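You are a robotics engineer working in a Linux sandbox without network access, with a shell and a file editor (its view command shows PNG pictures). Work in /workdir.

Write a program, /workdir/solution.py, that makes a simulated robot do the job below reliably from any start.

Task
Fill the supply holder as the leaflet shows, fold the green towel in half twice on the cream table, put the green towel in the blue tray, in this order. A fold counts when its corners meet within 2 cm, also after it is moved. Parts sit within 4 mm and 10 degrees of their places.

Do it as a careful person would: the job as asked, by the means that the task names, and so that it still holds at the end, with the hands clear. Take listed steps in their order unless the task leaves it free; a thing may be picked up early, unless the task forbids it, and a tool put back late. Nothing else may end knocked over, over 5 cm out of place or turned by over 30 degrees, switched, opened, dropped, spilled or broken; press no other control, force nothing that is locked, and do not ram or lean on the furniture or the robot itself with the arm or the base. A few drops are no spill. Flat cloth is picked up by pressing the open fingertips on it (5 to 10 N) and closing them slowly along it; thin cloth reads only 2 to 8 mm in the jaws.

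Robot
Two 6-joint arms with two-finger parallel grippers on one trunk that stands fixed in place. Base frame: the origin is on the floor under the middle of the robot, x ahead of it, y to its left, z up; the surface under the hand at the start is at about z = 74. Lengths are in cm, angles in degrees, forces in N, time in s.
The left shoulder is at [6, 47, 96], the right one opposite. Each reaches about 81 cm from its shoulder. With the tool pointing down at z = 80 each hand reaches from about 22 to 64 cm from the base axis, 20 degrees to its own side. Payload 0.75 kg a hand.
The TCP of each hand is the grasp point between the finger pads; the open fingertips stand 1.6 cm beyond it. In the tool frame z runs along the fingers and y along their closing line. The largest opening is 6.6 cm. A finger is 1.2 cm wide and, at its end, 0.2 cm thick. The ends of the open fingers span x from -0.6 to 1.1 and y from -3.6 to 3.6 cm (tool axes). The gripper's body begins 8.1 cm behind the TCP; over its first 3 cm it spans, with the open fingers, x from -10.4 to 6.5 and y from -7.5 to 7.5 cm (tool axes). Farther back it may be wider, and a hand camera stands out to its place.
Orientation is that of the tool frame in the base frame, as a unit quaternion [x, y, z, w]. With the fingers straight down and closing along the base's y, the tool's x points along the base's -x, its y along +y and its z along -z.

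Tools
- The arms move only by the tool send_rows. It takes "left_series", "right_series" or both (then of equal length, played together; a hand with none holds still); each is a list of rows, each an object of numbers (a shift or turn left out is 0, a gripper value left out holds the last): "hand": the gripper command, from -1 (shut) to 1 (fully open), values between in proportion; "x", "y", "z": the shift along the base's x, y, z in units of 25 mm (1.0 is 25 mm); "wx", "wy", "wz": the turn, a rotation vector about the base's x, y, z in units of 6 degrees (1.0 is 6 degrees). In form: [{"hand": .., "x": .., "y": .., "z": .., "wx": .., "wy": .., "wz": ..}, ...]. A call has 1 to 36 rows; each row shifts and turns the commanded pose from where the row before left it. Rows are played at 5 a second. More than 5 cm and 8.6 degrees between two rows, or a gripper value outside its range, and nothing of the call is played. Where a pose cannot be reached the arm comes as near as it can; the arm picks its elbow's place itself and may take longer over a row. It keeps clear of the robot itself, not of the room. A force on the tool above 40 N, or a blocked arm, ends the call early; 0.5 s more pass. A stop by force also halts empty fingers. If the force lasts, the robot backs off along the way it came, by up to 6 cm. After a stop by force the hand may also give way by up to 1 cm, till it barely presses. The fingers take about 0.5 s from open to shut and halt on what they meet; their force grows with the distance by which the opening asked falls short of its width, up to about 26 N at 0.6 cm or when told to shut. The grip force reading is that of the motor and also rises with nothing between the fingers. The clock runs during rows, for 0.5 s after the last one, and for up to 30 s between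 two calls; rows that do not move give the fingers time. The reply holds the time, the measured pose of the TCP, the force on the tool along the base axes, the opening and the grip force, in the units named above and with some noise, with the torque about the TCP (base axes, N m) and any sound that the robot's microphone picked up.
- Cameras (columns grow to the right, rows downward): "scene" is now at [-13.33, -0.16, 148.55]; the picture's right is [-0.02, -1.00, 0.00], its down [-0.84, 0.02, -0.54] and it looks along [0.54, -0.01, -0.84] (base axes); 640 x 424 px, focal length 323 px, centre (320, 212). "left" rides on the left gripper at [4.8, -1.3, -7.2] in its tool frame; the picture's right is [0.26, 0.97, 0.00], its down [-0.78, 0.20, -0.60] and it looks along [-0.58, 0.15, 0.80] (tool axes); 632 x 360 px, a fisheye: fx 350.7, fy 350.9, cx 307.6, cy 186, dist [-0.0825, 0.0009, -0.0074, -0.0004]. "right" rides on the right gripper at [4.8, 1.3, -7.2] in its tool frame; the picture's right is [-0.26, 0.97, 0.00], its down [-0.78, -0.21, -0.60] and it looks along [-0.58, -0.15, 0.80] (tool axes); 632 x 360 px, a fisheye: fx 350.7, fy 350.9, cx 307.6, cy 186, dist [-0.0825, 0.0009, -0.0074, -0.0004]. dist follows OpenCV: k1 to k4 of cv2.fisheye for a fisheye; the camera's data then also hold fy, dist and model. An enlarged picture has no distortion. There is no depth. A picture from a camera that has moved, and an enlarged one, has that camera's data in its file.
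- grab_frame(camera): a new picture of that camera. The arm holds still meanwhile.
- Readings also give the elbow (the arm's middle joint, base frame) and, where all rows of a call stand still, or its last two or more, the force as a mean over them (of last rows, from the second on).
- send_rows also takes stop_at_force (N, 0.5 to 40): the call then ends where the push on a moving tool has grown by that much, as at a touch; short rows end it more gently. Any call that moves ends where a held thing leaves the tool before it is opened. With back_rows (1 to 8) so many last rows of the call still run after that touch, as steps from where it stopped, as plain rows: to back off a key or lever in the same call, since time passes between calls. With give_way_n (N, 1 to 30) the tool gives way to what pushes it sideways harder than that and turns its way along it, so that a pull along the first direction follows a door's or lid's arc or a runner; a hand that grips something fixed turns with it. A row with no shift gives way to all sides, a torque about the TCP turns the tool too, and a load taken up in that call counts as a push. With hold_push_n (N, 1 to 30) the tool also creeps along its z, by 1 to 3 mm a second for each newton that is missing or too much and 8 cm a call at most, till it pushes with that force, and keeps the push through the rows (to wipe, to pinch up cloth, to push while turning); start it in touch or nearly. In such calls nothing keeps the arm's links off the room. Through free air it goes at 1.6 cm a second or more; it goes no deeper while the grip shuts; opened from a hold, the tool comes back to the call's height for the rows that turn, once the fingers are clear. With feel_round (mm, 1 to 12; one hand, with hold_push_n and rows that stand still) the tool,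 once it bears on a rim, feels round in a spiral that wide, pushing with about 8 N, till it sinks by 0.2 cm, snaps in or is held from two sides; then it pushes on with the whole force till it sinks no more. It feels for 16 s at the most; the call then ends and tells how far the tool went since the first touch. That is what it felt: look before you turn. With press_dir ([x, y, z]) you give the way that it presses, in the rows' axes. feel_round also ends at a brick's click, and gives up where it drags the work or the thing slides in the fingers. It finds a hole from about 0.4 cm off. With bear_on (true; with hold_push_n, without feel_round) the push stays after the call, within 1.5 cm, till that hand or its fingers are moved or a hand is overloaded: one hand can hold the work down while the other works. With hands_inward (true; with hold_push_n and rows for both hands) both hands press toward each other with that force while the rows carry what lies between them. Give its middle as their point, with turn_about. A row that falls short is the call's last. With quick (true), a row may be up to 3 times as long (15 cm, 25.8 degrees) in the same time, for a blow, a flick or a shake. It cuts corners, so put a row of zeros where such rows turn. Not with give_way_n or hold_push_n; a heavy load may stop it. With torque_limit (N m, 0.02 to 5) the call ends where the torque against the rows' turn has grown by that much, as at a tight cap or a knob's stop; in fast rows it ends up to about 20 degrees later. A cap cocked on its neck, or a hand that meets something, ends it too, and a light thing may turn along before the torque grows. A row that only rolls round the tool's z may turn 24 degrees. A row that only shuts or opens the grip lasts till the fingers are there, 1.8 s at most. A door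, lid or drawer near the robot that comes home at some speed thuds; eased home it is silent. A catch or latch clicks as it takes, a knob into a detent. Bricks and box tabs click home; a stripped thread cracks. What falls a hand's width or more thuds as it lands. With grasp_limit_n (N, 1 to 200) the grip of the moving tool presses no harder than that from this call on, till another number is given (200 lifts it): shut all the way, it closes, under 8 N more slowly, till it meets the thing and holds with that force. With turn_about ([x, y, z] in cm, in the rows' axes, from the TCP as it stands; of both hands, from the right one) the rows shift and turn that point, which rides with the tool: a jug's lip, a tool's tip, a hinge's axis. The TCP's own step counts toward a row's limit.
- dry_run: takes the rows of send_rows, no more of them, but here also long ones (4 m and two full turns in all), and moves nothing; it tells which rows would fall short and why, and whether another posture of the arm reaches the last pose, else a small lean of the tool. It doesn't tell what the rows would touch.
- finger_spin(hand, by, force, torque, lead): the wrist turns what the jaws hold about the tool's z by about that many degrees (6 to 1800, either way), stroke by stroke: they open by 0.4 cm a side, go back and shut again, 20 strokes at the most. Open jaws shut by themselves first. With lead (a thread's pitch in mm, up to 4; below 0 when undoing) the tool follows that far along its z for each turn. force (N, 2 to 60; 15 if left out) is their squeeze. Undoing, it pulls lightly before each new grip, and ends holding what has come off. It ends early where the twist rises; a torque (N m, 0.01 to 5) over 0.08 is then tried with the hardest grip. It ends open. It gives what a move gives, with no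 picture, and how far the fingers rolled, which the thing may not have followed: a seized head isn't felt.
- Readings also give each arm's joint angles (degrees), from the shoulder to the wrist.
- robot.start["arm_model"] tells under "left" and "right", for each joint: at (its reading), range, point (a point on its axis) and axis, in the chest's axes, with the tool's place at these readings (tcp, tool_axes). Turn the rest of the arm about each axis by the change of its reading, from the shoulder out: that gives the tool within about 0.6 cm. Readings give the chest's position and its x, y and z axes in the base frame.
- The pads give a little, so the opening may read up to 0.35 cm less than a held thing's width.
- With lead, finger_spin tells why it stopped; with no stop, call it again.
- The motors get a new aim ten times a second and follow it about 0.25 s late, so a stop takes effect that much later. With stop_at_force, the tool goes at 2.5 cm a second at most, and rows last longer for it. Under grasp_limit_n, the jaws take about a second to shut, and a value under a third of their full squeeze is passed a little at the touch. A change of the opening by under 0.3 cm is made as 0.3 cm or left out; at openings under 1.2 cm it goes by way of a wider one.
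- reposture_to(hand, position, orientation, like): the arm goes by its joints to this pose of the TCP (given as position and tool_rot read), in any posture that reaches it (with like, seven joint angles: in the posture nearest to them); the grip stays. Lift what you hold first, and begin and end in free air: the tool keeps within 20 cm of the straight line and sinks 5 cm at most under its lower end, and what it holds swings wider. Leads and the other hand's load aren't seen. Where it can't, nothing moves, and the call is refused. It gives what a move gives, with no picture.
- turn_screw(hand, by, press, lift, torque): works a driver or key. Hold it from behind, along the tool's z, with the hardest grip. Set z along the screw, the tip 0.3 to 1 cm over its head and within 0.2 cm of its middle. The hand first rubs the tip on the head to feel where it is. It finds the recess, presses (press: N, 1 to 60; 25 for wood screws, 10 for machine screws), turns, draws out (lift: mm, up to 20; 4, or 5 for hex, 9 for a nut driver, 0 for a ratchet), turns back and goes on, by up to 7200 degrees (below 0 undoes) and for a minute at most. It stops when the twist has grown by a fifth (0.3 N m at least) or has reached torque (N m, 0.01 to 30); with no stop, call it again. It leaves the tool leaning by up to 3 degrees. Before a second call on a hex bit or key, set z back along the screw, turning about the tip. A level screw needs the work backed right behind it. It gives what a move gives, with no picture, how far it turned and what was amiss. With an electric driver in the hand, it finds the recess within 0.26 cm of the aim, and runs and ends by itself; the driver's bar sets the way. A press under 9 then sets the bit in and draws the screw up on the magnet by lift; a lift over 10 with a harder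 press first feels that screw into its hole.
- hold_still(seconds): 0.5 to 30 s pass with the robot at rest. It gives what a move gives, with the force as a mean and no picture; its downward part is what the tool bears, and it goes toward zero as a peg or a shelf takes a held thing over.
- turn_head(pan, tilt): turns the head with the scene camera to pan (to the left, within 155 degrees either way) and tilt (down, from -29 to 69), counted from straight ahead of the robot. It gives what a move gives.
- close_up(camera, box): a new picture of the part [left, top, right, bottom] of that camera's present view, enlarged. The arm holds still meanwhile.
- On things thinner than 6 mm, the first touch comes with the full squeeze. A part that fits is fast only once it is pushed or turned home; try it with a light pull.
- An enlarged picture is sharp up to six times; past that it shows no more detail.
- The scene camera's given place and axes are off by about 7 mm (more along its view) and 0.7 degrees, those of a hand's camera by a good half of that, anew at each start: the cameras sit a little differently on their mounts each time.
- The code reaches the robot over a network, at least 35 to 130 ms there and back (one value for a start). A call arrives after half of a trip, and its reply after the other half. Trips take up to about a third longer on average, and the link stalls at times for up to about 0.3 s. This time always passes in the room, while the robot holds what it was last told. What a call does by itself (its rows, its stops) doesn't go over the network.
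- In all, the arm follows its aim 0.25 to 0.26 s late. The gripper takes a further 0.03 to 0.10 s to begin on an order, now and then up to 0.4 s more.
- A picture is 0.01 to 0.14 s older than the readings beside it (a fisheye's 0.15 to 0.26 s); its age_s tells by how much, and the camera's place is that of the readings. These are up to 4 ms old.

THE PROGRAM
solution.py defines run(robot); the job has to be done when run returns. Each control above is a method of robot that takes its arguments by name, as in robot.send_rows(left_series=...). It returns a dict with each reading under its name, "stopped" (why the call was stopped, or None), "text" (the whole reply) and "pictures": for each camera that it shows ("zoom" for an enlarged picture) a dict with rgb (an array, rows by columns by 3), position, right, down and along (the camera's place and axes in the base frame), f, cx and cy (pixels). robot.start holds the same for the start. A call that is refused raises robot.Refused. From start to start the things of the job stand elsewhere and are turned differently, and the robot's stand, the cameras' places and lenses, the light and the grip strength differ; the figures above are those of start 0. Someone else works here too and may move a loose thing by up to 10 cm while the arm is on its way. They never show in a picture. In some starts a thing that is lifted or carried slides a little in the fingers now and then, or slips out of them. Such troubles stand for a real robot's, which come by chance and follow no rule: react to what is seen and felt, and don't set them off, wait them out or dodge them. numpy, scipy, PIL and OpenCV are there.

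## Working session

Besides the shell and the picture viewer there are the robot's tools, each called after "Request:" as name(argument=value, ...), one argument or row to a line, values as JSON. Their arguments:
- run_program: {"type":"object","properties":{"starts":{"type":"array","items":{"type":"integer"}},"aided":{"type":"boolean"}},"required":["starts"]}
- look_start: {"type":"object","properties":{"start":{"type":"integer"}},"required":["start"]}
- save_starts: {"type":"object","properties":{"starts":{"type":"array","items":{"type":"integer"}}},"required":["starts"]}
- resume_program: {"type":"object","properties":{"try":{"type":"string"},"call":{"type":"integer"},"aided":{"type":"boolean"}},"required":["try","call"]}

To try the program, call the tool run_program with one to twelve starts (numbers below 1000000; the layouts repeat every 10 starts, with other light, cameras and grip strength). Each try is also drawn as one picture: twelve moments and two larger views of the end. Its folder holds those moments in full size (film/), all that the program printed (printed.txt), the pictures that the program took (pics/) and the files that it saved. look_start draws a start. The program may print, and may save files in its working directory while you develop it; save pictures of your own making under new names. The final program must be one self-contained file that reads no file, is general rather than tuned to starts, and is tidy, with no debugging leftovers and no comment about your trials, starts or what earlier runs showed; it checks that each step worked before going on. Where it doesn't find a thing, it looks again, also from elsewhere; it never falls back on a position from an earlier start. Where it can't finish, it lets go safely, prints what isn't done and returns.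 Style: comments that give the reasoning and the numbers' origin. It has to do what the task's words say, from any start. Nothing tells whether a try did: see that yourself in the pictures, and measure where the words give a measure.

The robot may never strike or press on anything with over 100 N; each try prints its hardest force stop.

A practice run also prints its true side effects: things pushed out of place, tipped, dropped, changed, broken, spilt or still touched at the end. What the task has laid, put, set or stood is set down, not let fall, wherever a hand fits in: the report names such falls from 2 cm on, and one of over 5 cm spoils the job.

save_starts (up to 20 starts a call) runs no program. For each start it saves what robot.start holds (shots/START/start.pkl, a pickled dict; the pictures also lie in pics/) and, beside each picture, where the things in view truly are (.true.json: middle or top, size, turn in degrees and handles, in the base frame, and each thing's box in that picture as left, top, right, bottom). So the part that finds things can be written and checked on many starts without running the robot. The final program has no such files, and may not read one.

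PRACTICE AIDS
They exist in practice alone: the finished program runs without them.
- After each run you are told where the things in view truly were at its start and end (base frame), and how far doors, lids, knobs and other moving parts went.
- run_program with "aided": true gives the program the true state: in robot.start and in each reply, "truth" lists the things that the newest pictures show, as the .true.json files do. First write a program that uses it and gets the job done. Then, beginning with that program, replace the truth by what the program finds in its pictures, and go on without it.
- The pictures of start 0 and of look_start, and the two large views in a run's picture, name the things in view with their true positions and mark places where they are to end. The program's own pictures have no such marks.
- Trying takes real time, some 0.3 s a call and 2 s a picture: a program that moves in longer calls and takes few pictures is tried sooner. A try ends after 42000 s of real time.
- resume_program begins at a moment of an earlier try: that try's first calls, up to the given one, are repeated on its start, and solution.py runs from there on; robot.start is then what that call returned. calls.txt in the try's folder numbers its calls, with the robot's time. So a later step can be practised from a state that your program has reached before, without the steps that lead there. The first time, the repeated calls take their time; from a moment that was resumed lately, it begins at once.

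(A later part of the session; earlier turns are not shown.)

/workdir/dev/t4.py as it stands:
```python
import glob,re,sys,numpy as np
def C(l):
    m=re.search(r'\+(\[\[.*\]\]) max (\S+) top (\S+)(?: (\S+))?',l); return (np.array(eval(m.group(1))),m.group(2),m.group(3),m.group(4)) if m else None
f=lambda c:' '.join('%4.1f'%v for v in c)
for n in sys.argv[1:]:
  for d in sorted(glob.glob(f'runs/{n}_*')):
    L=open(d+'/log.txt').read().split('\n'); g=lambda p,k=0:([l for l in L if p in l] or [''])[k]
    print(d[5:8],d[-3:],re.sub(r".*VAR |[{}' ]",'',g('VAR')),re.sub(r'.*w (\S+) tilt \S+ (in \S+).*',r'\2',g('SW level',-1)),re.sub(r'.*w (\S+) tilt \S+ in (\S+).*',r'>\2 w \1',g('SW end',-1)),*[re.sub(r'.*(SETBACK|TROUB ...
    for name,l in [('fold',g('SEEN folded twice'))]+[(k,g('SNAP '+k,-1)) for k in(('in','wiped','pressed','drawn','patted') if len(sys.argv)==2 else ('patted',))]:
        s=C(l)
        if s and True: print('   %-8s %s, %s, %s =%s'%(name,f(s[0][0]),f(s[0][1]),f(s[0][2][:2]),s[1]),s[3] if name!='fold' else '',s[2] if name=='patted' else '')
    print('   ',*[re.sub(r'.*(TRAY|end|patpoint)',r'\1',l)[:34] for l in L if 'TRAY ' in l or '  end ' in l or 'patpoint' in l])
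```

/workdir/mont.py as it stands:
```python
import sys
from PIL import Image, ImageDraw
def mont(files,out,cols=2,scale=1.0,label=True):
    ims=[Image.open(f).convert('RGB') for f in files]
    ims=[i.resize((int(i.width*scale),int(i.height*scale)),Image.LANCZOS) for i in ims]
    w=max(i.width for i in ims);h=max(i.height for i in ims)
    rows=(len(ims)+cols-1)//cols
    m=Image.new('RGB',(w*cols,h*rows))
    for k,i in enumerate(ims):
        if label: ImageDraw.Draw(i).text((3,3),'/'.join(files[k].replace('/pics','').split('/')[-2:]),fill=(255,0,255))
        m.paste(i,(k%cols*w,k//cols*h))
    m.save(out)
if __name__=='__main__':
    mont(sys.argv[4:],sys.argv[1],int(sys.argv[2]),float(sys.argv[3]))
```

```bash
cd /workdir && python3 dev/t4.py 105; cat dev/devlib.py 2>/dev/null | head -150; cat build.sh
```

```text
105 468 gx:6.3,slack:-2.5,lean:35,sq:0,pin:4.6,stay:1,in:4 in 4.68 >5.13 w 1.1
   fold      0.5 -0.4  0.2,  0.5 -0.9  1.3,  0.3 -1.3 =1.7  
   in        0.5 -0.6  0.2,  0.5 -1.0  1.2,  0.4 -1.4 =1.6 0.97 
   pressed   0.5 -0.5  0.2,  0.3 -1.4  1.2,  0.3 -1.4 =1.9 6.6 
   drawn     0.6 -0.5  0.1,  0.1 -2.5  1.1,  0.5 -0.5 =2.7 6.6 
   patted    0.5 -0.6  0.1,  0.0 -2.5  0.9,  0.5 -0.5 =2.7 0.0 77.5
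    end -8.72894856106237 patpoint [-7.2 -5.4  0.4] [-6.09 - TRAY [0.3 0.5] [-10.4  -6.6]
105 469 gx:6.3,slack:-3.7,lean:12,sq:2,pin:4.6,stay:1,in:4 in 4.55 >5.08 w 1.15
   fold      0.4 -0.5  0.2,  0.5 -0.9  1.2,  0.0 -1.4 =1.6  
   in        0.5 -0.5  0.2,  0.4 -1.0  1.0,  0.2 -1.4 =1.5 1.03 
   wiped     0.5 -0.6  0.2,  0.5 -1.2  1.6,  0.2 -1.5 =2.1 1.6 
   pressed   0.5 -0.5  0.2,  0.6 -1.5  1.3,  0.2 -1.4 =2.1 6.57 
   drawn     0.6 -0.6  0.2,  0.1 -2.3  0.8,  0.0 -1.4 =2.4 6.57 
   patted    0.6 -0.6  0.2,  0.0 -2.3  0.8,  0.0 -1.4 =2.4 0.0 76.8
    end -10.558897814584713 patpoint [-7.45 -5.5   0.4 ] [-7.9 TRAY [0.5 0.7] [-12.5  -5.8]
105 470 gx:4,slack:-3.7,lean:12,sq:2,pin:4.6,stay:1,in:4 in 4.57 >4.77 w 0.31
   fold      0.1 -0.5  0.2,  0.1 -1.0  1.1,  0.1 -1.5 =1.5  
   in        0.1 -0.5  0.2,  0.1 -1.2  0.8,  0.3 -1.5 =1.6 0.31 
   wiped     0.2 -0.8  0.4, -1.0 -2.7  3.0,  0.7 -0.6 =4.2 0.34 
   pressed   0.1 -0.8  0.2, -0.9 -2.6  2.0,  0.7 -0.7 =3.4 6.6 
   drawn     0.3 -0.3 -0.1, -1.0 -1.6 -1.4,  0.5  0.0 =2.3 6.6 
   patted    0.5 -0.2  0.0, -0.8 -1.4 -1.3,  1.5  0.0 =2.7 0.0 77.4
    end -17.111156586171454 patpoint [-5.49 -3.82  0.4 ] [-6.8 TRAY [0.4 0.5] [-12.8  -6. ]
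105 471 gx:4,slack:-3.7,lean:35,sq:2,pin:4.6,stay:1,in:4 in 4.65 >4.99 w 0.67
   fold      0.4 -0.3  0.2,  0.1 -0.7  0.9,  0.2 -1.4 =1.4  
   in        0.4 -0.3  0.3,  0.1 -0.8  0.5,  0.4 -1.3 =1.4 0.4 
   wiped    -0.1 -1.4  0.9, -0.8 -1.9  2.8,  0.7 -0.5 =3.5 0.4 
   pressed   0.0 -1.3  1.0, -0.7 -1.7  3.0,  0.7 -0.4 =3.6 6.55 
   drawn     0.0 -0.6 -0.9, -0.7 -1.5 -1.6,  0.7  0.0 =2.3 6.55 
   patted   -0.5 -0.4 -0.2, -1.4 -1.5 -0.8,  0.4  0.0 =2.4 0.0 77.4
    end -17.654538491443375 patpoint [-6.09 -3.78  0.4 ] [-7.3 TRAY [0.2 0.3] [-12.7  -4.8]
105 472 gx:4,slack:-3.7,lean:35,sq:0,pin:4.6,stay:1,in:4 in 4.85 >5.32 w 0.93
   fold     -0.2 -0.6  0.3, -0.3 -1.1  0.9,  0.3 -1.5 =1.5  
   in       -0.2 -0.7  0.0, -0.3 -1.1  0.4,  0.3 -1.5 =1.6 0.37 
   pressed  -0.2 -0.6  0.0, -0.3 -1.0  0.3,  0.3 -1.4 =1.5 6.54 
   drawn    -0.2 -0.7  0.2, -0.5 -1.6  1.2,  0.3 -0.5 =2.1 6.54 
   patted   -0.1 -0.8  0.2, -0.5 -1.5  0.9,  0.3 -0.6 =1.8 0.0 76.7
    end -9.766633882448069 patpoint [-7.37 -4.61  0.4 ] [-9.4 TRAY [0.1 0.6] [-11.4  -5.5]
105 473 gx:4,slack:-2.5,lean:35,sq:0,pin:4.6,stay:1,in:4 in 4.45 >4.79 w 1.11
   fold     -0.3 -0.4  0.1, -0.5 -0.8  0.6,  0.2 -1.3 =1.3  
   in       -0.2 -0.4  0.1, -0.4 -0.8  0.2,  0.4 -1.2 =1.3 1.0 
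   pressed  -0.2 -0.4  0.1, -0.4 -0.9  0.4,  0.4 -1.2 =1.3 6.55 
   drawn    -0.5 -1.4  0.1, -1.0 -2.3  0.9,  0.5 -0.3 =2.7 6.55 
   patted   -0.5 -1.3  0.1, -1.0 -2.2  0.7,  0.5 -0.3 =2.6 0.0 77.0
    end -8.654746769098477 patpoint [-7.01 -4.65  0.4 ] [-7.4 TRAY [0.3 0.5] [-10.   -5.8]
105 474 gx:4,slack:-3.7,lean:12,sq:2,pin:4.6,stay:1,in:4 in 4.81 >5.02 w 0.92
   fold      6.4 -1.7  0.3,  0.2 -0.9  0.5,  0.3 -1.3 =6.6  
   in        6.4 -1.3  0.0, -0.2 -1.5  0.9,  0.3 -1.2 =6.7 0.36 
   wiped     6.4 -1.4  0.1,  0.0 -1.3  0.5,  0.3 -1.3 =6.6 0.92 
   pressed   6.4 -1.4  0.1,  0.0 -1.3  0.2,  0.3 -1.3 =6.6 6.6 
   drawn     6.0 -0.4 -2.4, -1.7  0.0 -2.9,  0.6  0.1 =7.7 6.6 
   patted    6.1 -0.3 -2.2, -1.6  0.1 -2.9,  0.6  0.2 =7.7 0.0 78.2
    end -11.934545145635713 patpoint [-5.32 -5.02  0.4 ] [-8.1 TRAY [0.7 0.5] [-12.6  -5.3]
105 475 gx:4,slack:-2.5,lean:35,sq:0,pin:4.6,stay:1,in:4 in 4.5 >5.0 w 1.1
   fold      0.3  0.1  0.2,  0.4 -0.3  1.4,  0.1 -1.5 =1.9  
   in        0.4  0.1  0.0,  0.6 -0.3  0.8,  0.3 -1.4 =1.7 1.0 
   pressed   0.4  0.1  0.0,  0.5 -0.2  0.7,  0.3 -1.4 =1.6 6.57 
   drawn     0.4 -0.6  0.3, -0.4 -2.6  1.7, -0.2 -1.7 =3.1 6.56 
   patted    0.4 -0.6  0.3, -0.4 -2.4  1.4, -0.2 -1.7 =2.8 0.0 76.8
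    end -9.055493715327806 patpoint [-8.66 -4.92  0.4 ] [-8.8 TRAY [0.2 0.7] [-12.  -6.]
105 476 gx:6.3,slack:-2.5,lean:35,sq:0,pin:4.6,stay:1,in:4 in 4.58 >5.03 w 1.0
   fold      0.5 -0.4  0.2,  0.3 -0.7  1.1,  0.3 -1.5 =1.5  
   in        0.4 -0.4  0.4,  0.2 -0.8  1.2,  0.4 -1.5 =1.6 0.72 
   pressed   0.4 -0.4  0.3,  0.3 -0.9  1.2,  0.4 -1.5 =1.6 6.6 
   drawn     0.5 -0.9  0.1,  0.0 -2.5  1.3,  0.6 -0.3 =2.8 6.6 
   patted    0.5 -1.0  0.1, -0.1 -2.4  0.9,  0.6 -0.4 =2.6 0.0 77.3
    end -8.763501082938967 patpoint [-7.91 -4.36  0.4 ] [-7.4 TRAY [0.1 0.4] [-11.5  -5.7]
105 477 gx:4,slack:-3.7,lean:12,sq:0,pin:4.6,stay:1,in:4 in 4.46 >4.95 w 1.14
   fold     -0.2 -0.9  0.2, -0.2 -1.2  0.7,  0.5 -1.3 =1.4  
   in       -0.1 -0.9  0.1,  0.0 -1.2  0.7,  0.5 -1.3 =1.4 0.34 
   pressed  -0.1 -0.9  0.1,  0.0 -1.3  0.9,  0.5 -1.3 =1.6 6.57 
   drawn    -0.3 -1.3  0.1, -0.5 -1.9  1.3,  0.8 -0.3 =2.5 6.57 
   patted   -0.3 -1.2  0.1, -0.6 -1.8  1.0,  0.8 -0.3 =2.4 0.0 76.9
    end -10.292373908589372 patpoint [-7.95 -4.84  0.4 ] [-9.0 TRAY [-55.  33.] [ 43.3 -38.1]
105 478 gx:4,slack:-3.7,lean:12,sq:2,pin:4.6,stay:1,in:4 in 4.67 >5.39 w 1.0
   fold      0.5  0.0  0.2,  0.2 -0.5  1.1,  0.1 -1.3 =1.4  
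   in        0.5  0.0  0.5,  0.2 -0.5  0.8,  0.2 -1.3 =1.5 0.35 
   wiped     0.5 -0.1  0.3,  0.3 -0.2  0.6,  0.2 -1.3 =1.3 0.38 
   pressed   0.4  0.0  0.3,  0.2 -0.2  0.4,  0.1 -1.2 =1.3 6.59 
   drawn     0.3 -0.4  0.1, -0.5 -1.5  1.0,  0.5 -0.2 =2.2 6.59 
   patted    0.2 -0.3  0.1, -0.5 -1.2  1.0,  0.4 -0.1 =1.9 0.0 76.7
    end -12.716665525578994 patpoint [-7.38 -4.38  0.4 ] [-9.5 TRAY [0.3 0.6] [-12.7  -5.7]
105 479 gx:6.3,slack:-3.7,lean:12,sq:2,pin:4.6,stay:1,in:4 in 4.56 >5.05 w 1.15
   fold      0.2 -0.8  0.2,  0.3 -1.2  1.2,  0.2 -1.3 =1.7  
   in        0.2 -0.9  0.3,  0.4 -1.2  1.1,  0.4 -1.3 =1.7 1.04 
   wiped     0.1 -1.0  0.2,  0.4 -1.2  0.5,  0.3 -1.3 =1.4 1.4 
   pressed   0.2 -0.8  0.3,  0.6 -1.3  0.6,  0.4 -1.1 =1.6 6.57 
   drawn     0.1 -0.8  0.0,  0.1 -1.5  0.2,  0.6 -0.1 =1.7 6.57 
   patted    0.1 -0.7  0.2,  0.2 -1.4  0.7,  0.6 -0.1 =1.6 0.0 76.7
    end -12.199996907893398 patpoint [-6.28 -4.85  0.4 ] [-7.9 TRAY [0.6 0.5] [-12.7  -5.9]

# ---- dev helpers
import pickle as _pickle
LOG=open('log.txt','w')
np.set_printoptions(precision=2,suppress=True,linewidth=200)
import time as _time
_T0=_time.time()
def log(*a): print(f'[{_time.time()-_T0:.0f}]',*a,file=LOG,flush=True)
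def truth(rig,name):
    for t in rig.state.get('truth',[]):
        if t['name']==name: return t
def st(arm):
    p,R=arm.pose()
    return f"{arm.side} t={arm.rig.state['t']} p={p} w={rotvec(R@DOWN.T)} F={arm.reading('force')} width={arm.width} gf={arm.reading('gripper_force')}"
def fold_err(rig):
    t=truth(rig,'green towel');c=np.array(t['own_corners']);return f"L {c[3]-c[0]} R {c[2]-c[1]} open {t['lies_open']} top {t['top_z']}"
def tipof(a):
    p,R=a.pose(); return p+TIP*R[:,2]
_K=[0]
def keep(view,things,others=(),mask=None):
    im=view.rgb.copy()
    if mask is not None: im[mask>0]=im[mask>0]//2+np.uint8([40,0,0])
    for t in things:
        for a in seen_edges(view,t,others,mask)[1]: cv2.circle(im,(int(a[0]*16),int(a[1]*16)),11,(0,255,255),-1,cv2.LINE_AA,4)
    _K[0]+=1; cv2.imwrite(f'k{_K[0]:03d}.jpg',im[:,:,::-1])
def tpart(rig,name):
    t=next((t for t in rig.state.get('truth',[]) if all(w in t['name'] for w in name.split())),None)
    return t and (t['centre'],t['tilt'])
def tfoot(rig,part):
    t=next((t for t in rig.state.get('truth',[]) if all(w in t['name'] for w in part.name.split())),None)
    return t and (np.array(t['centre'])-[0,0,part.height/2+74.8],t['tilt'])

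def cs(rig,shot=None):
    if shot is not None: rig.zoom(shot+block([-17,-22,0],[17,22,5]))
    t=truth(rig,'green towel')
    if not t: return 'no truth'
    c=np.array(t['own_corners']);return f"{(c[0]).round(1).tolist()}+{(c[1:]-c[0]).round(1).tolist()} max {norm(c[:,None]-c[None]).max():.1f} top {t['top_z']}"
def keept(t):
    im=t.plan.draw(t.view,t.view.rgb)[90:-90,90:-90].copy()
    for a in t.plan.index(t.outline[::3])-90: im[int(np.clip(a[1],0,im.shape[0]-1)),int(np.clip(a[0],0,im.shape[1]-1))]=(255,0,0)
    _K[0]+=1; cv2.imwrite(f'k{_K[0]:03d}.jpg',np.rot90(im.transpose(1,0,2),2)[:,:,::-1])

def snap(rig,name,p,r=12):
    v=rig.zoom(p+block([-r,-r,0],[r,r,3])); _K[0]+=1; cv2.imwrite(f'k{_K[0]:03d}.jpg',v.rgb[:,:,::-1]); log('SNAP',name,_K[0],cs(rig),round(rig.right.width,2),tipof(rig.right))
def savecal(rig,**k):
    _pickle.dump(dict(k,arms=[{n:getattr(a,n,None) for n in ('sightings','weights','mount','model')} for a in (rig.left,rig.right)],err=rig.scene_error,frame={n:(v if n!='rgb' else None) for n,v in rig.frame.__dict__.items()}),open('cal.pkl','wb'))
def loadcal(robot):
    import base64
    c=_pickle.loads(base64.b64decode(CAL)); st0=dict(robot.start); st0['arm_model']={s:d['model'] for s,d in zip(('left','right'),c['arms'])}
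    class R: start=st0
    rig=Rig(R); rig.robot=robot
    for a,d in zip((rig.left,rig.right),c['arms']): a.__dict__.update(d)
    rig.scene_error=c['err']; rig.frame=View.__new__(View); rig.frame.__dict__.update(c['frame'])
    return rig,c
def corners(rig):
    t=truth(rig,'green towel'); return np.array(t['own_corners']) if t else np.zeros((4,3))
SKIP_FILL=False
def shot(arm,name):
    v=arm.view(arm.rig.call("grab_frame",camera=arm.side)["pictures"][arm.side]); _K[0]+=1
    im=v.rgb[:,:,::-1].copy(); cv2.putText(im,f'{name} {arm.width:.2f}',(200,20),0,.6,(255,0,255),2); cv2.imwrite(f'k{_K[0]:03d}.jpg',im); log('SHOT',name,_K[0],arm.width,tipof(arm),cs(arm.rig))
def saveview(a,name):
    v=a.view(a.rig.call('grab_frame',camera=a.side)['pictures'][a.side]); _pickle.dump({k:x for k,x in v.__dict__.items() if k!='maps'},open(f'{name}_{a.side}.pkl','wb'))
def draw(robot,**k):
    rng=np.random.default_rng(int(abs(robot.start['left_position'][0]*1e4+robot.start['pictures']['scene']['rgb'].sum())))
    return {n:v[rng.integers(len(v))] for n,v in k.items()}
def pat(rig,spots,z=1.0):
    arm=rig.right; pack=look_for(rig,find_towel,'towel'); c=pack.corners
    for a,b in spots:
        p=c[1]+a*AHEAD+b*unit(c[0]-c[1]); R=tool(90)
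        arm.go(tips(p,9,R),tips(p,4,R),speed=17,opening=0.3); arm.go(tips(p,z,R),speed=5); log('  pat',tipof(arm),arm.reading('force')); arm.go(tips(p,7,R),speed=12)
    rig.park(); snap(rig,'PATTED',pack.middle)
def after(*a): pass
def cloth_only():
    global SKIP_FILL; SKIP_FILL=True
    def cal(s):
        first_sighting(s.arm,look_for(s.rig,find_towel,'towel')); s.rig.park()
    Filler.calibrate=cal
def rel(rig):
    t=truth(rig,'blue tray'); c=corners(rig)
    return (c[0]-t['centre'])[:2] if t else None

REC=[]
def record(arm,name,**k):
    v=arm.view(arm.rig.call("grab_frame",camera=arm.side)["pictures"][arm.side])
    REC.append(dict(k,name=name,P=dict(P),width=arm.width,corners=corners(arm.rig),view={n:x for n,x in v.__dict__.items() if n!='maps'}))
    _pickle.dump(REC,open('rec.pkl','wb')); log('REC',name,len(REC)-1,arm.width,cs(arm.rig))
def before(self): pass

SCN=[]
def scene(rig,name,v):
    SCN.append(dict(name=name,corners=corners(rig),tip=tipof(rig.right),view={n:x for n,x in v.__dict__.items() if n!='maps'})); _pickle.dump(SCN,open('scn.pkl','wb'))

def trayat(rig):
    t=truth(rig,'blue tray'); return np.array(t['centre'][:2]) if t else np.zeros(2)
def trel(rig): return corners(rig)[0][:2]-trayat(rig)
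P={}
def tpose(rig,part):
    t=next((t for t in rig.state.get('truth',[]) if all(w in t['name'] for w in part.name.split())),None)
    return t and {k:t[k] for k in t if k not in('name','size','box','handles')}
FV=[]
def saveview2(v,f,part):
    pk=lambda t:(type(t).__name__,getattr(t,'name',None),t.pos,t.axes)
    FV.append(dict(view={n:x for n,x in v.__dict__.items() if n!='maps'},width=f.arm.width,part=pk(part),others=[pk(t) for t in f.others(part)+[f.holder,f.leaflet]],truth=tpose(f.rig,part))); _pickle.dump(FV,open('fv.pkl','wb'))
#!/bin/bash
# build.sh final | [CAL=file.pkl] build.sh [extra dev files...]: concatenates the sources into solution.py
cd /workdir
if [ "$1" = final ]; then cat src/*.py | python3 -c "
import sys
ded=None
for l in sys.stdin:
    ind=len(l)-len(l.lstrip())
    if l.rstrip().endswith('#DEV'):
        if l.split('#DEV')[0].rstrip().endswith(':'): ded=ind
        continue
    if ded is not None and l.strip() and ind>ded: l=l[4:]
    else: ded=None
    sys.stdout.write(l)" > solution.py
else cat src/*.py dev/devlib.py "$@" > solution.py; fi
if [ -n "$CAL" ]; then echo "CAL='$(base64 -w0 $CAL)'" >> solution.py; fi
python3 -c "import ast;ast.parse(open('solution.py').read())"
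```

```bash
cd /workdir && cat src/20_robot.py
```

```text
# ---------------------------------------------------------------- arms

def finger_rings(opening):
    """Cross-sections of both fingers from tip to root, in tool axes, four corners each (measured in side views)."""
    sections = [(1.7, -0.5, 0.75, 0.0, 0.25), (0.85, -0.75, 0.95, 0.0, 0.5), (0.0, -1.0, 1.1, 0.0, 0.8),
                (-1.0, -1.35, 1.3, 0.05, 1.2), (-2.0, -1.7, 1.5, 0.1, 1.6), (-3.0, -2.15, 1.8, 0.15, 2.0),
                (-4.0, -2.6, 2.1, 0.2, 2.3), (-5.5, -3.1, 2.8, 0.3, 2.7)]   # z, x from, x to, inner and outer face
    return np.array([[[[x, side * (opening / 2 + y), z] for x in (x0, x1) for y in (inner, outer)]
                      for z, x0, x1, inner, outer in sections] for side in (-1, 1)])


def hand_points(opening):
    """Points on the outside of the hand, in tool axes: fingers, their rail, and the cameras on both sides."""
    rings = finger_rings(opening)
    boxes = [([-2, -7.6, -9.8], [2, 7.6, -7.3]), ([2, -2.3, -9.4], [6.4, 2.3, -7.0]),
             ([-12, -2.3, -13.8], [-7, 2.3, -9.4])]
    solid = [np.stack(np.meshgrid(*(np.linspace(a, b, int((b - a) / 1.5) + 2) for a, b in zip(*box))), -1)
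             for box in boxes]
    return np.vstack([p.reshape(-1, 3) for p in [rings, (rings[:, :, 1] + rings[:, :, 3]) / 2] + solid])


def tool(yaw=0.0, lean=0.0):
    """Tool axes: fingers down, the hand leaning towards the robot by lean, all turned about the vertical by yaw."""
    return rot([0, 0, yaw]) @ rot([0, -lean, 0]) @ DOWN


def tips(xy, height, axes):
    """The pose that has the middle of the fingertips this high over the table."""
    return at(xy, TABLE + height) - TIP * axes[:, 2], axes


class Arm:
    """One arm: its kinematics and what has been learned of the error of its readings.

    'True' poses are in the frame of the scene camera, in which everything is located.
    """

    JOINTS = [0, 1, 3, 4, 5, 6]    # the third of the seven listed joints is locked
    REACH = 59.3                   # shoulder to wrist: 60.6 when stretched, less a margin
    WRIST = 20.0                   # wrist to TCP (arm model)
    # Degrees that each joint's command has to go back before friction lets the joint follow. Measured by
    # reversing them, and taken a little low so as not to overshoot; the shoulder's holds at 50 cm of reach.
    PLAY = np.array([0.35, 1.3, 0.9, 0.2, 0.1, 0.0])

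    def __init__(self, rig, side):
        self.rig, self.side = rig, side
        self.sign = 1 if side == "left" else -1
        self.model = rig.state["arm_model"][side]
        self.chest = np.array(rig.state["chest position"], float)
        self.shoulder = self.chest + self.model["point"][1]
        self.ready = [32, self.sign * 38, 98], DOWN   # on the robot's side of the things, and over them
        self.sightings = []        # (read TCP, Jacobian, error as turn and shift)
        self.mount = None          # true less given place of the hand camera, tool axes
        self.lead = np.zeros(6)    # where each joint's command stands in its play, from -1 to 1

    def reading(self, name):
        return self.rig.state[f"{self.side}_{name}"]

    @property
    def width(self):
        return self.reading("grip_width")

    def read_pose(self):
        return np.array(self.reading("position"), float), Rotation.from_quat(self.reading("tool_rot")).as_matrix()

    def _kinematics(self, angles):
        """TCP, tool axes, and the Jacobian (turn, shift) per degree of each joint."""
        m, turn, shift, axes, points = self.model, np.eye(3), self.chest, [], []
        for j in self.JOINTS:
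            axis, point = np.array(m["axis"][j]), np.array(m["point"][j])
            axes.append(turn @ axis)
            points.append(turn @ point + shift)
            step = rot(axis * (angles[j] - m["at"][j]))
            shift, turn = shift + turn @ (point - step @ point), turn @ step
        tcp, axes = turn @ m["tcp"] + shift, np.array(axes)
        jacobian = np.hstack([axes, np.radians(np.cross(axes, tcp - np.array(points)))]).T
        return tcp, turn @ np.array(m["tool_axes"]).T, jacobian

    def _jacobian_at(self, pos, axes):
        angles = np.array(self.reading("joint angles"), float)
        for _ in range(25):
            tcp, tool, jacobian = self._kinematics(angles)
            miss = np.r_[rotvec(axes @ tool.T), pos - tcp]
            if norm(miss) < 0.3:
                break
            step = np.linalg.solve(jacobian.T @ jacobian + 1e-3 * np.eye(6), jacobian.T @ miss)
            angles[self.JOINTS] += step / max(1, np.abs(step).max() / 20)
        return jacobian

    @staticmethod
    def _covariance(a, b):
        """Prior of the error at two poses: offsets of the joints (the wrist's are the large ones),
        the scene camera's own error, and a part that changes over a hand's length or two."""
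        joints = np.diag(np.square([1.0, 1.0, 1.0, 4.0, 2.0, 3.0]))
        common = np.diag(np.square([0.5] * 3 + [1.0] * 3))
        local = np.diag(np.square([0.5] * 3 + [0.35] * 3)) * np.exp(-0.5 * (norm(a[0] - b[0]) / 15) ** 2)
        return a[1] @ joints @ b[1].T + common + local

    def learn(self, pos, axes):
        """Note that the tool is truly at this pose now."""
        read_pos, read_axes = self.read_pose()
        error = np.r_[rotvec(axes @ read_axes.T), pos - read_pos]
        self.sightings = [s for s in self.sightings if norm(s[0] - read_pos) > 2.5]
        self.sightings.append((read_pos, self._jacobian_at(read_pos, read_axes), error))
        play = np.diag(np.square(([0.35] * 3 + [0.15] * 3) * len(self.sightings)))
        gram = np.block([[self._covariance(a, b) for b in self.sightings] for a in self.sightings])
        self.weights = np.linalg.solve(gram + play, np.concatenate([s[2] for s in self.sightings]))

    def error(self, pos, axes):
        """Expected error (turn, shift) of the readings at a pose: a Gaussian process over the sightings."""
        if not self.sightings:
            return np.zeros(6)
        here = (pos, self._jacobian_at(pos, axes))
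        return np.hstack([self._covariance(here, s) for s in self.sightings]) @ self.weights

    def pose(self):
        """Best estimate of the true pose."""
        pos, axes = self.read_pose()
        error = self.error(pos, axes)
        return pos + error[3:], rot(error[:3]) @ axes

    def fingertips(self):
        """Best estimate of the point between the fingertips."""
        pos, axes = self.pose()
        return pos + TIP * axes[:, 2]

    def to_reading(self, pos, axes):
        """What the arm will read when it is truly at this pose."""
        error = np.zeros(6)
        for _ in range(2):
            error = self.error(pos - error[3:], rot(-error[:3]) @ axes)
        return pos - error[3:], rot(-error[:3]) @ axes

    def reaches(self, pos, axes):
        pos, axes = self.to_reading(np.asarray(pos, float), axes)
        return norm(pos - self.WRIST * axes[:, 2] - self.shoulder) < self.REACH

    def lean_for(self, xy, height, axes):
        """How far the hand has to lean back towards the robot for its fingertips to reach this place."""
        leans = (lean for lean in range(0, 30, 2) if self.reaches(*tips(xy, height, rot([0, -lean, 0]) @ axes)))
        return next(leans, 30)

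    def reachable(self, xy, height, axes):
        """The fingertips' pose, with as much of that lean as the reach asks."""
        return tips(xy, height, rot([0, -self.lean_for(xy, height, axes), 0]) @ axes)

    def look(self):
        """A hand picture, its camera placed by the best estimate; view.tcp and view.tool are the pose with it."""
        self.rig.call("hold_still", seconds=0.5)  # the picture is up to 0.26 s old: let the arm settle
        return self.view(self.rig.call("grab_frame", camera=self.side)["pictures"][self.side])

    def view(self, picture):
        view, (read_pos, read_axes) = View(picture), self.read_pose()
        if self.mount is not None:
            view.pos = view.pos + read_axes @ self.mount
        view = view.moved(self.error(read_pos, read_axes), read_pos)
        view.tcp, view.tool = self.pose()
        return view

    def correct(self, change):
        """Learn from a picture whose camera had to be moved by change (about the TCP) to fit."""
        pos, axes = self.pose()
        self.learn(pos + change[3:], rot(change[:3]) @ axes)

    def go(self, *poses, **options):
        return self.rig.move({self: poses}, **options)

    def can_go(self, *poses):
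        """Whether the robot itself expects to get through these poses."""
        reply = self.rig.robot.dry_run(**{f"{self.side}_series": [row(leg) for leg in self.legs(poses)]})
        return not reply.get(f"{self.side} hand would fall short")

    def legs(self, poses):
        """The (turn, shift) from each of these true poses to the next, beginning where the tool is."""
        read = [self.read_pose()] + [self.to_reading(np.asarray(p, float), r) for p, r in poses]
        return [np.r_[rotvec(b[1] @ a[1].T), b[0] - a[0]] for a, b in zip(read, read[1:])]

    def rows(self, steps):
        """Rows for these steps (turn, shift), with the play added for each joint that reverses."""
        angles, rows = np.array(self.reading("joint angles"), float), []
        for step in steps:
            tcp, _, jacobian = self._kinematics(angles)
            turns = np.linalg.solve(jacobian.T @ jacobian + 1e-5 * np.eye(6), jacobian.T @ step).clip(-20, 20)
            angles[self.JOINTS] += turns
            cross = np.clip(self.lead + np.clip(turns / 0.08, -1, 1), -1, 1) - self.lead
            self.lead += cross
            play = self.PLAY * [1, norm((tcp - self.shoulder)[:2]) / 50, 1, 1, 1, 1]
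            rows.append(row(step + jacobian @ (cross * play / 2)))
        return rows

    def nudge(self, point, shift, down=0.0):
        """Shift a point of the tool (tool axes) sideways by a few millimetres while the tool sinks by down.

        The shift is left to the wrist, whose play is the smallest: half a centimetre tilts the tool by under
        two degrees, and shoulder and elbow need not reverse. A small roll to and fro keeps the wrist from sticking.
        """
        axes = self.pose()[1]
        wrist = self._kinematics(np.array(self.reading("joint angles"), float))[2][:, 3:5]
        moves = wrist[3:] + np.radians(np.cross(wrist[:3].T, axes @ point)).T
        step = wrist @ np.linalg.lstsq(moves[:2], shift[:2], rcond=0.1)[0].clip(-3, 3) - np.r_[0, 0, 0, UP * down]
        roll = np.r_[2 * self.read_pose()[1][:, 2], 0, 0, 0]
        return self.send(self.rows([step / 2 + roll, step / 2 - roll]))["stopped"]

    def send(self, rows, **options):
        return self.rig.call("send_rows", **{f"{self.side}_series": rows}, **options)

    def grip(self, width, rows=3, **options):
        return self.send([{"hand": hand_value(width)}] + [{}] * (rows - 1), **options)


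def hand_value(width):
    """Gripper command for an opening in cm."""
    return float(np.clip(2 * width / FULL - 1, -1, 1))


def row(step):
    """A row of send_rows from a turn in degrees and a shift in cm."""
    return dict(zip(("wx", "wy", "wz", "x", "y", "z"), (np.asarray(step, float) / np.repeat([6, 2.5], 3)).tolist()))


SCENE_PIVOT = np.array([50.0, 0.0, TABLE])


class Rig:
    """The robot with its latest readings."""

    def __init__(self, robot):
        self.robot, self.state = robot, dict(robot.start)
        self.left, self.right = Arm(self, "left"), Arm(self, "right")
        self.frame = None                 # the scene camera's whole view, for aiming its enlargements
        self.scene_error = np.zeros(6)    # its true less its given place: turn about SCENE_PIVOT, shift

    def call(self, name, **arguments):
        reply = getattr(self.robot, name)(**arguments)
        self.state.update(reply)
        return reply

    def play(self, paths, speed, opening):
        """Send the rows that lead through these poses. Returns why the robot stopped, or None."""
        steps = {arm: [] for arm in paths}
        for legs in zip(*(arm.legs(poses) for arm, poses in paths.items())):
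            # Five rows a second; 3.4 cm and 6 degrees a row leave room for the play under the rows' limit.
            count = int(np.ceil(max(max(norm(leg[3:]) * 5 / min(speed, 17), norm(leg[:3]) / 6, 2) for leg in legs)))
            for arm, leg in zip(paths, legs):
                steps[arm] += [leg / count] * count
        series = {arm: arm.rows(steps[arm]) for arm in paths}
        for rows in series.values():
            if opening is not None:
                rows[0]["hand"] = hand_value(opening)
        for first in range(0, len(next(iter(series.values()))), 36):
            part = slice(first, first + 36)
            ends = {arm: arm.read_pose()[0] + np.sum(steps[arm][part], axis=0)[3:] for arm in paths}
            stopped = self.call("send_rows", **{f"{arm.side}_series": series[arm][part] for arm in paths})["stopped"]
            if stopped or any(norm(arm.read_pose()[0] - ends[arm]) > 4 for arm in paths):
                break
        return stopped

    def move(self, paths, speed=15.0, opening=None, cloth=False):
        """Lead one or both tools through lists of true poses, at speed cm/s. Tells whether they got there.

        A pose that is out of reach ends the robot's call, so the move goes on from there to the next one. Cloth
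        that settles flatter in the fingers also ends it, as if it had left them: then the move is just resumed.
        """
        for _ in range(5):
            routes = {arm: np.array([arm.pose()[0]] + [pos for pos, _ in poses]) for arm, poses in paths.items()}
            stopped = self.play(paths, speed, opening)
            gaps = [norm(route - arm.pose()[0]) for arm, route in routes.items()]
            if not stopped and max(gap[-1] for gap in gaps) < 2.5:
                return True
            log('  SHORT',[(a.side,a.pose()[0],r[1:].ravel()) for a,r in routes.items()],stopped and stopped[:70],self.state['text'][:200]) #DEV
            if stopped and not (cloth and "left the tool" in stopped):
                break
            if not stopped and len(gaps[0]) == 2:   # it is the last pose that is out of reach
                break
            detours = sum(gap[:-1] + gap[1:] - norm(np.diff(route, axis=0))
                          for gap, route in zip(gaps, routes.values()))
            leg = min(np.argmin(detours) + (not stopped), len(detours) - 1)
            paths = {arm: poses[leg:] for arm, poses in paths.items()}
        return False

    def park(self):
        """Both hands up and to the sides, where they hide nothing from the scene camera."""
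        self.move({arm: [([25, arm.sign * 50, 108], DOWN)] for arm in (self.left, self.right)}, speed=20)

    def withdraw(self):
        """Let go of anything in the fingers, go straight up out of the way of things, and park."""
        arms = (self.left, self.right)
        for arm in arms:
            arm.grip(arm.width + 1.5)   # no wider, as other things may stand close by
        self.move({arm: [(at(pos, max(pos[2], TABLE + 14)), axes)] for arm in arms for pos, axes in [arm.pose()]}, 12)
        self.park()

    def aim_head(self, pan, tilt):
        self.call("turn_head", pan=pan, tilt=tilt)
        self.call("hold_still", seconds=0.5)
        self.frame = View(self.call("grab_frame", camera="scene")["pictures"]["scene"])

    def zoom(self, points, margin=4):
        """An enlarged scene picture that shows these points."""
        frame = self.frame.moved(self.scene_error, SCENE_PIVOT)
        uv = frame.project(np.asarray(points, float).reshape(-1, 3))
        low = np.clip(uv.min(0) - margin, 0, frame.size - 20)
        high = np.clip(uv.max(0) + margin, low + 19, frame.size - 1)
        reply = self.call("close_up", camera="scene", box=[int(v) for v in np.r_[low, high]])
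        return View(reply["pictures"]["zoom"]).moved(self.scene_error, SCENE_PIVOT)


def persist(rig, step, *arguments, tries=3, regroup=None):
    """Do a step, starting it afresh with empty, parked hands (and after regroup) at each setback."""
    for _ in range(tries):
        try:
            return step(*arguments)
        except Setback as setback:
            reason = str(setback)
            print(f"Setback: {reason}.")
            log('SETBACK',reason) #DEV
            rig.withdraw()
            if regroup:
                regroup()
    raise Trouble(reason)
```

```bash
cd /workdir && cat dev/mm.py && python3 dev/mm.py 105 468,472,477,478 freed,lifted,in,dropped,pressed,drawn 0.5; python3 -c "
from PIL import Image; print(Image.open('/tmp/m.jpg').size)"
```

```text
import re,sys,glob
sys.path.insert(0,'/workdir')
from mont import mont
# mm.py RUN starts(comma or all) names(comma) scale
n,starts,names=sys.argv[1],sys.argv[2],sys.argv[3].split(',')
F=[]
for d in sorted(glob.glob(f'/workdir/runs/{n}_*')):
    if starts!='all' and d[-3:] not in starts.split(','): continue
    L=open(d+'/log.txt').read()
    for k in names:
        m=re.findall(rf'SNAP {k} (\d+)',L)
        F.append(d+'/k%03d.jpg'%int(m[-1] if m else 1))
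mont(F,'/tmp/m.jpg',len(names) if len(names)>2 else 4,float(sys.argv[4]))
(1920, 848)
```

View /tmp/m.jpg

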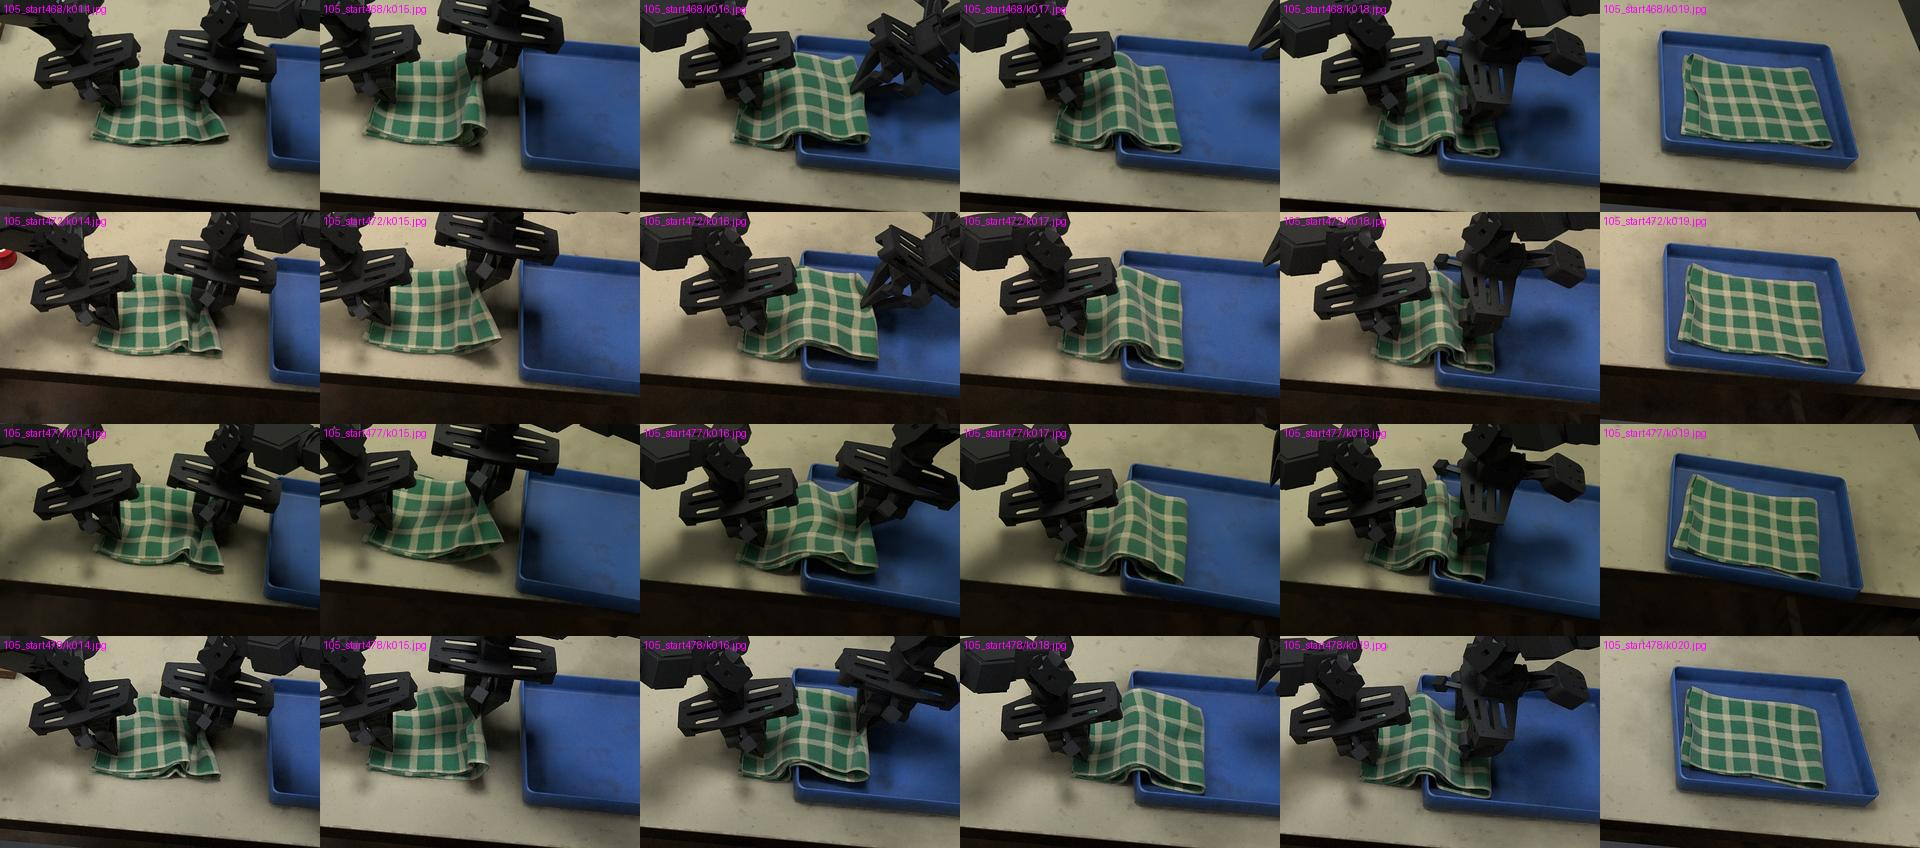

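```bash
cd /workdir && python3 dev/mm.py 105 468,472,479 dropped,pressed,drawn 1.0
```

```text
(no output)
```

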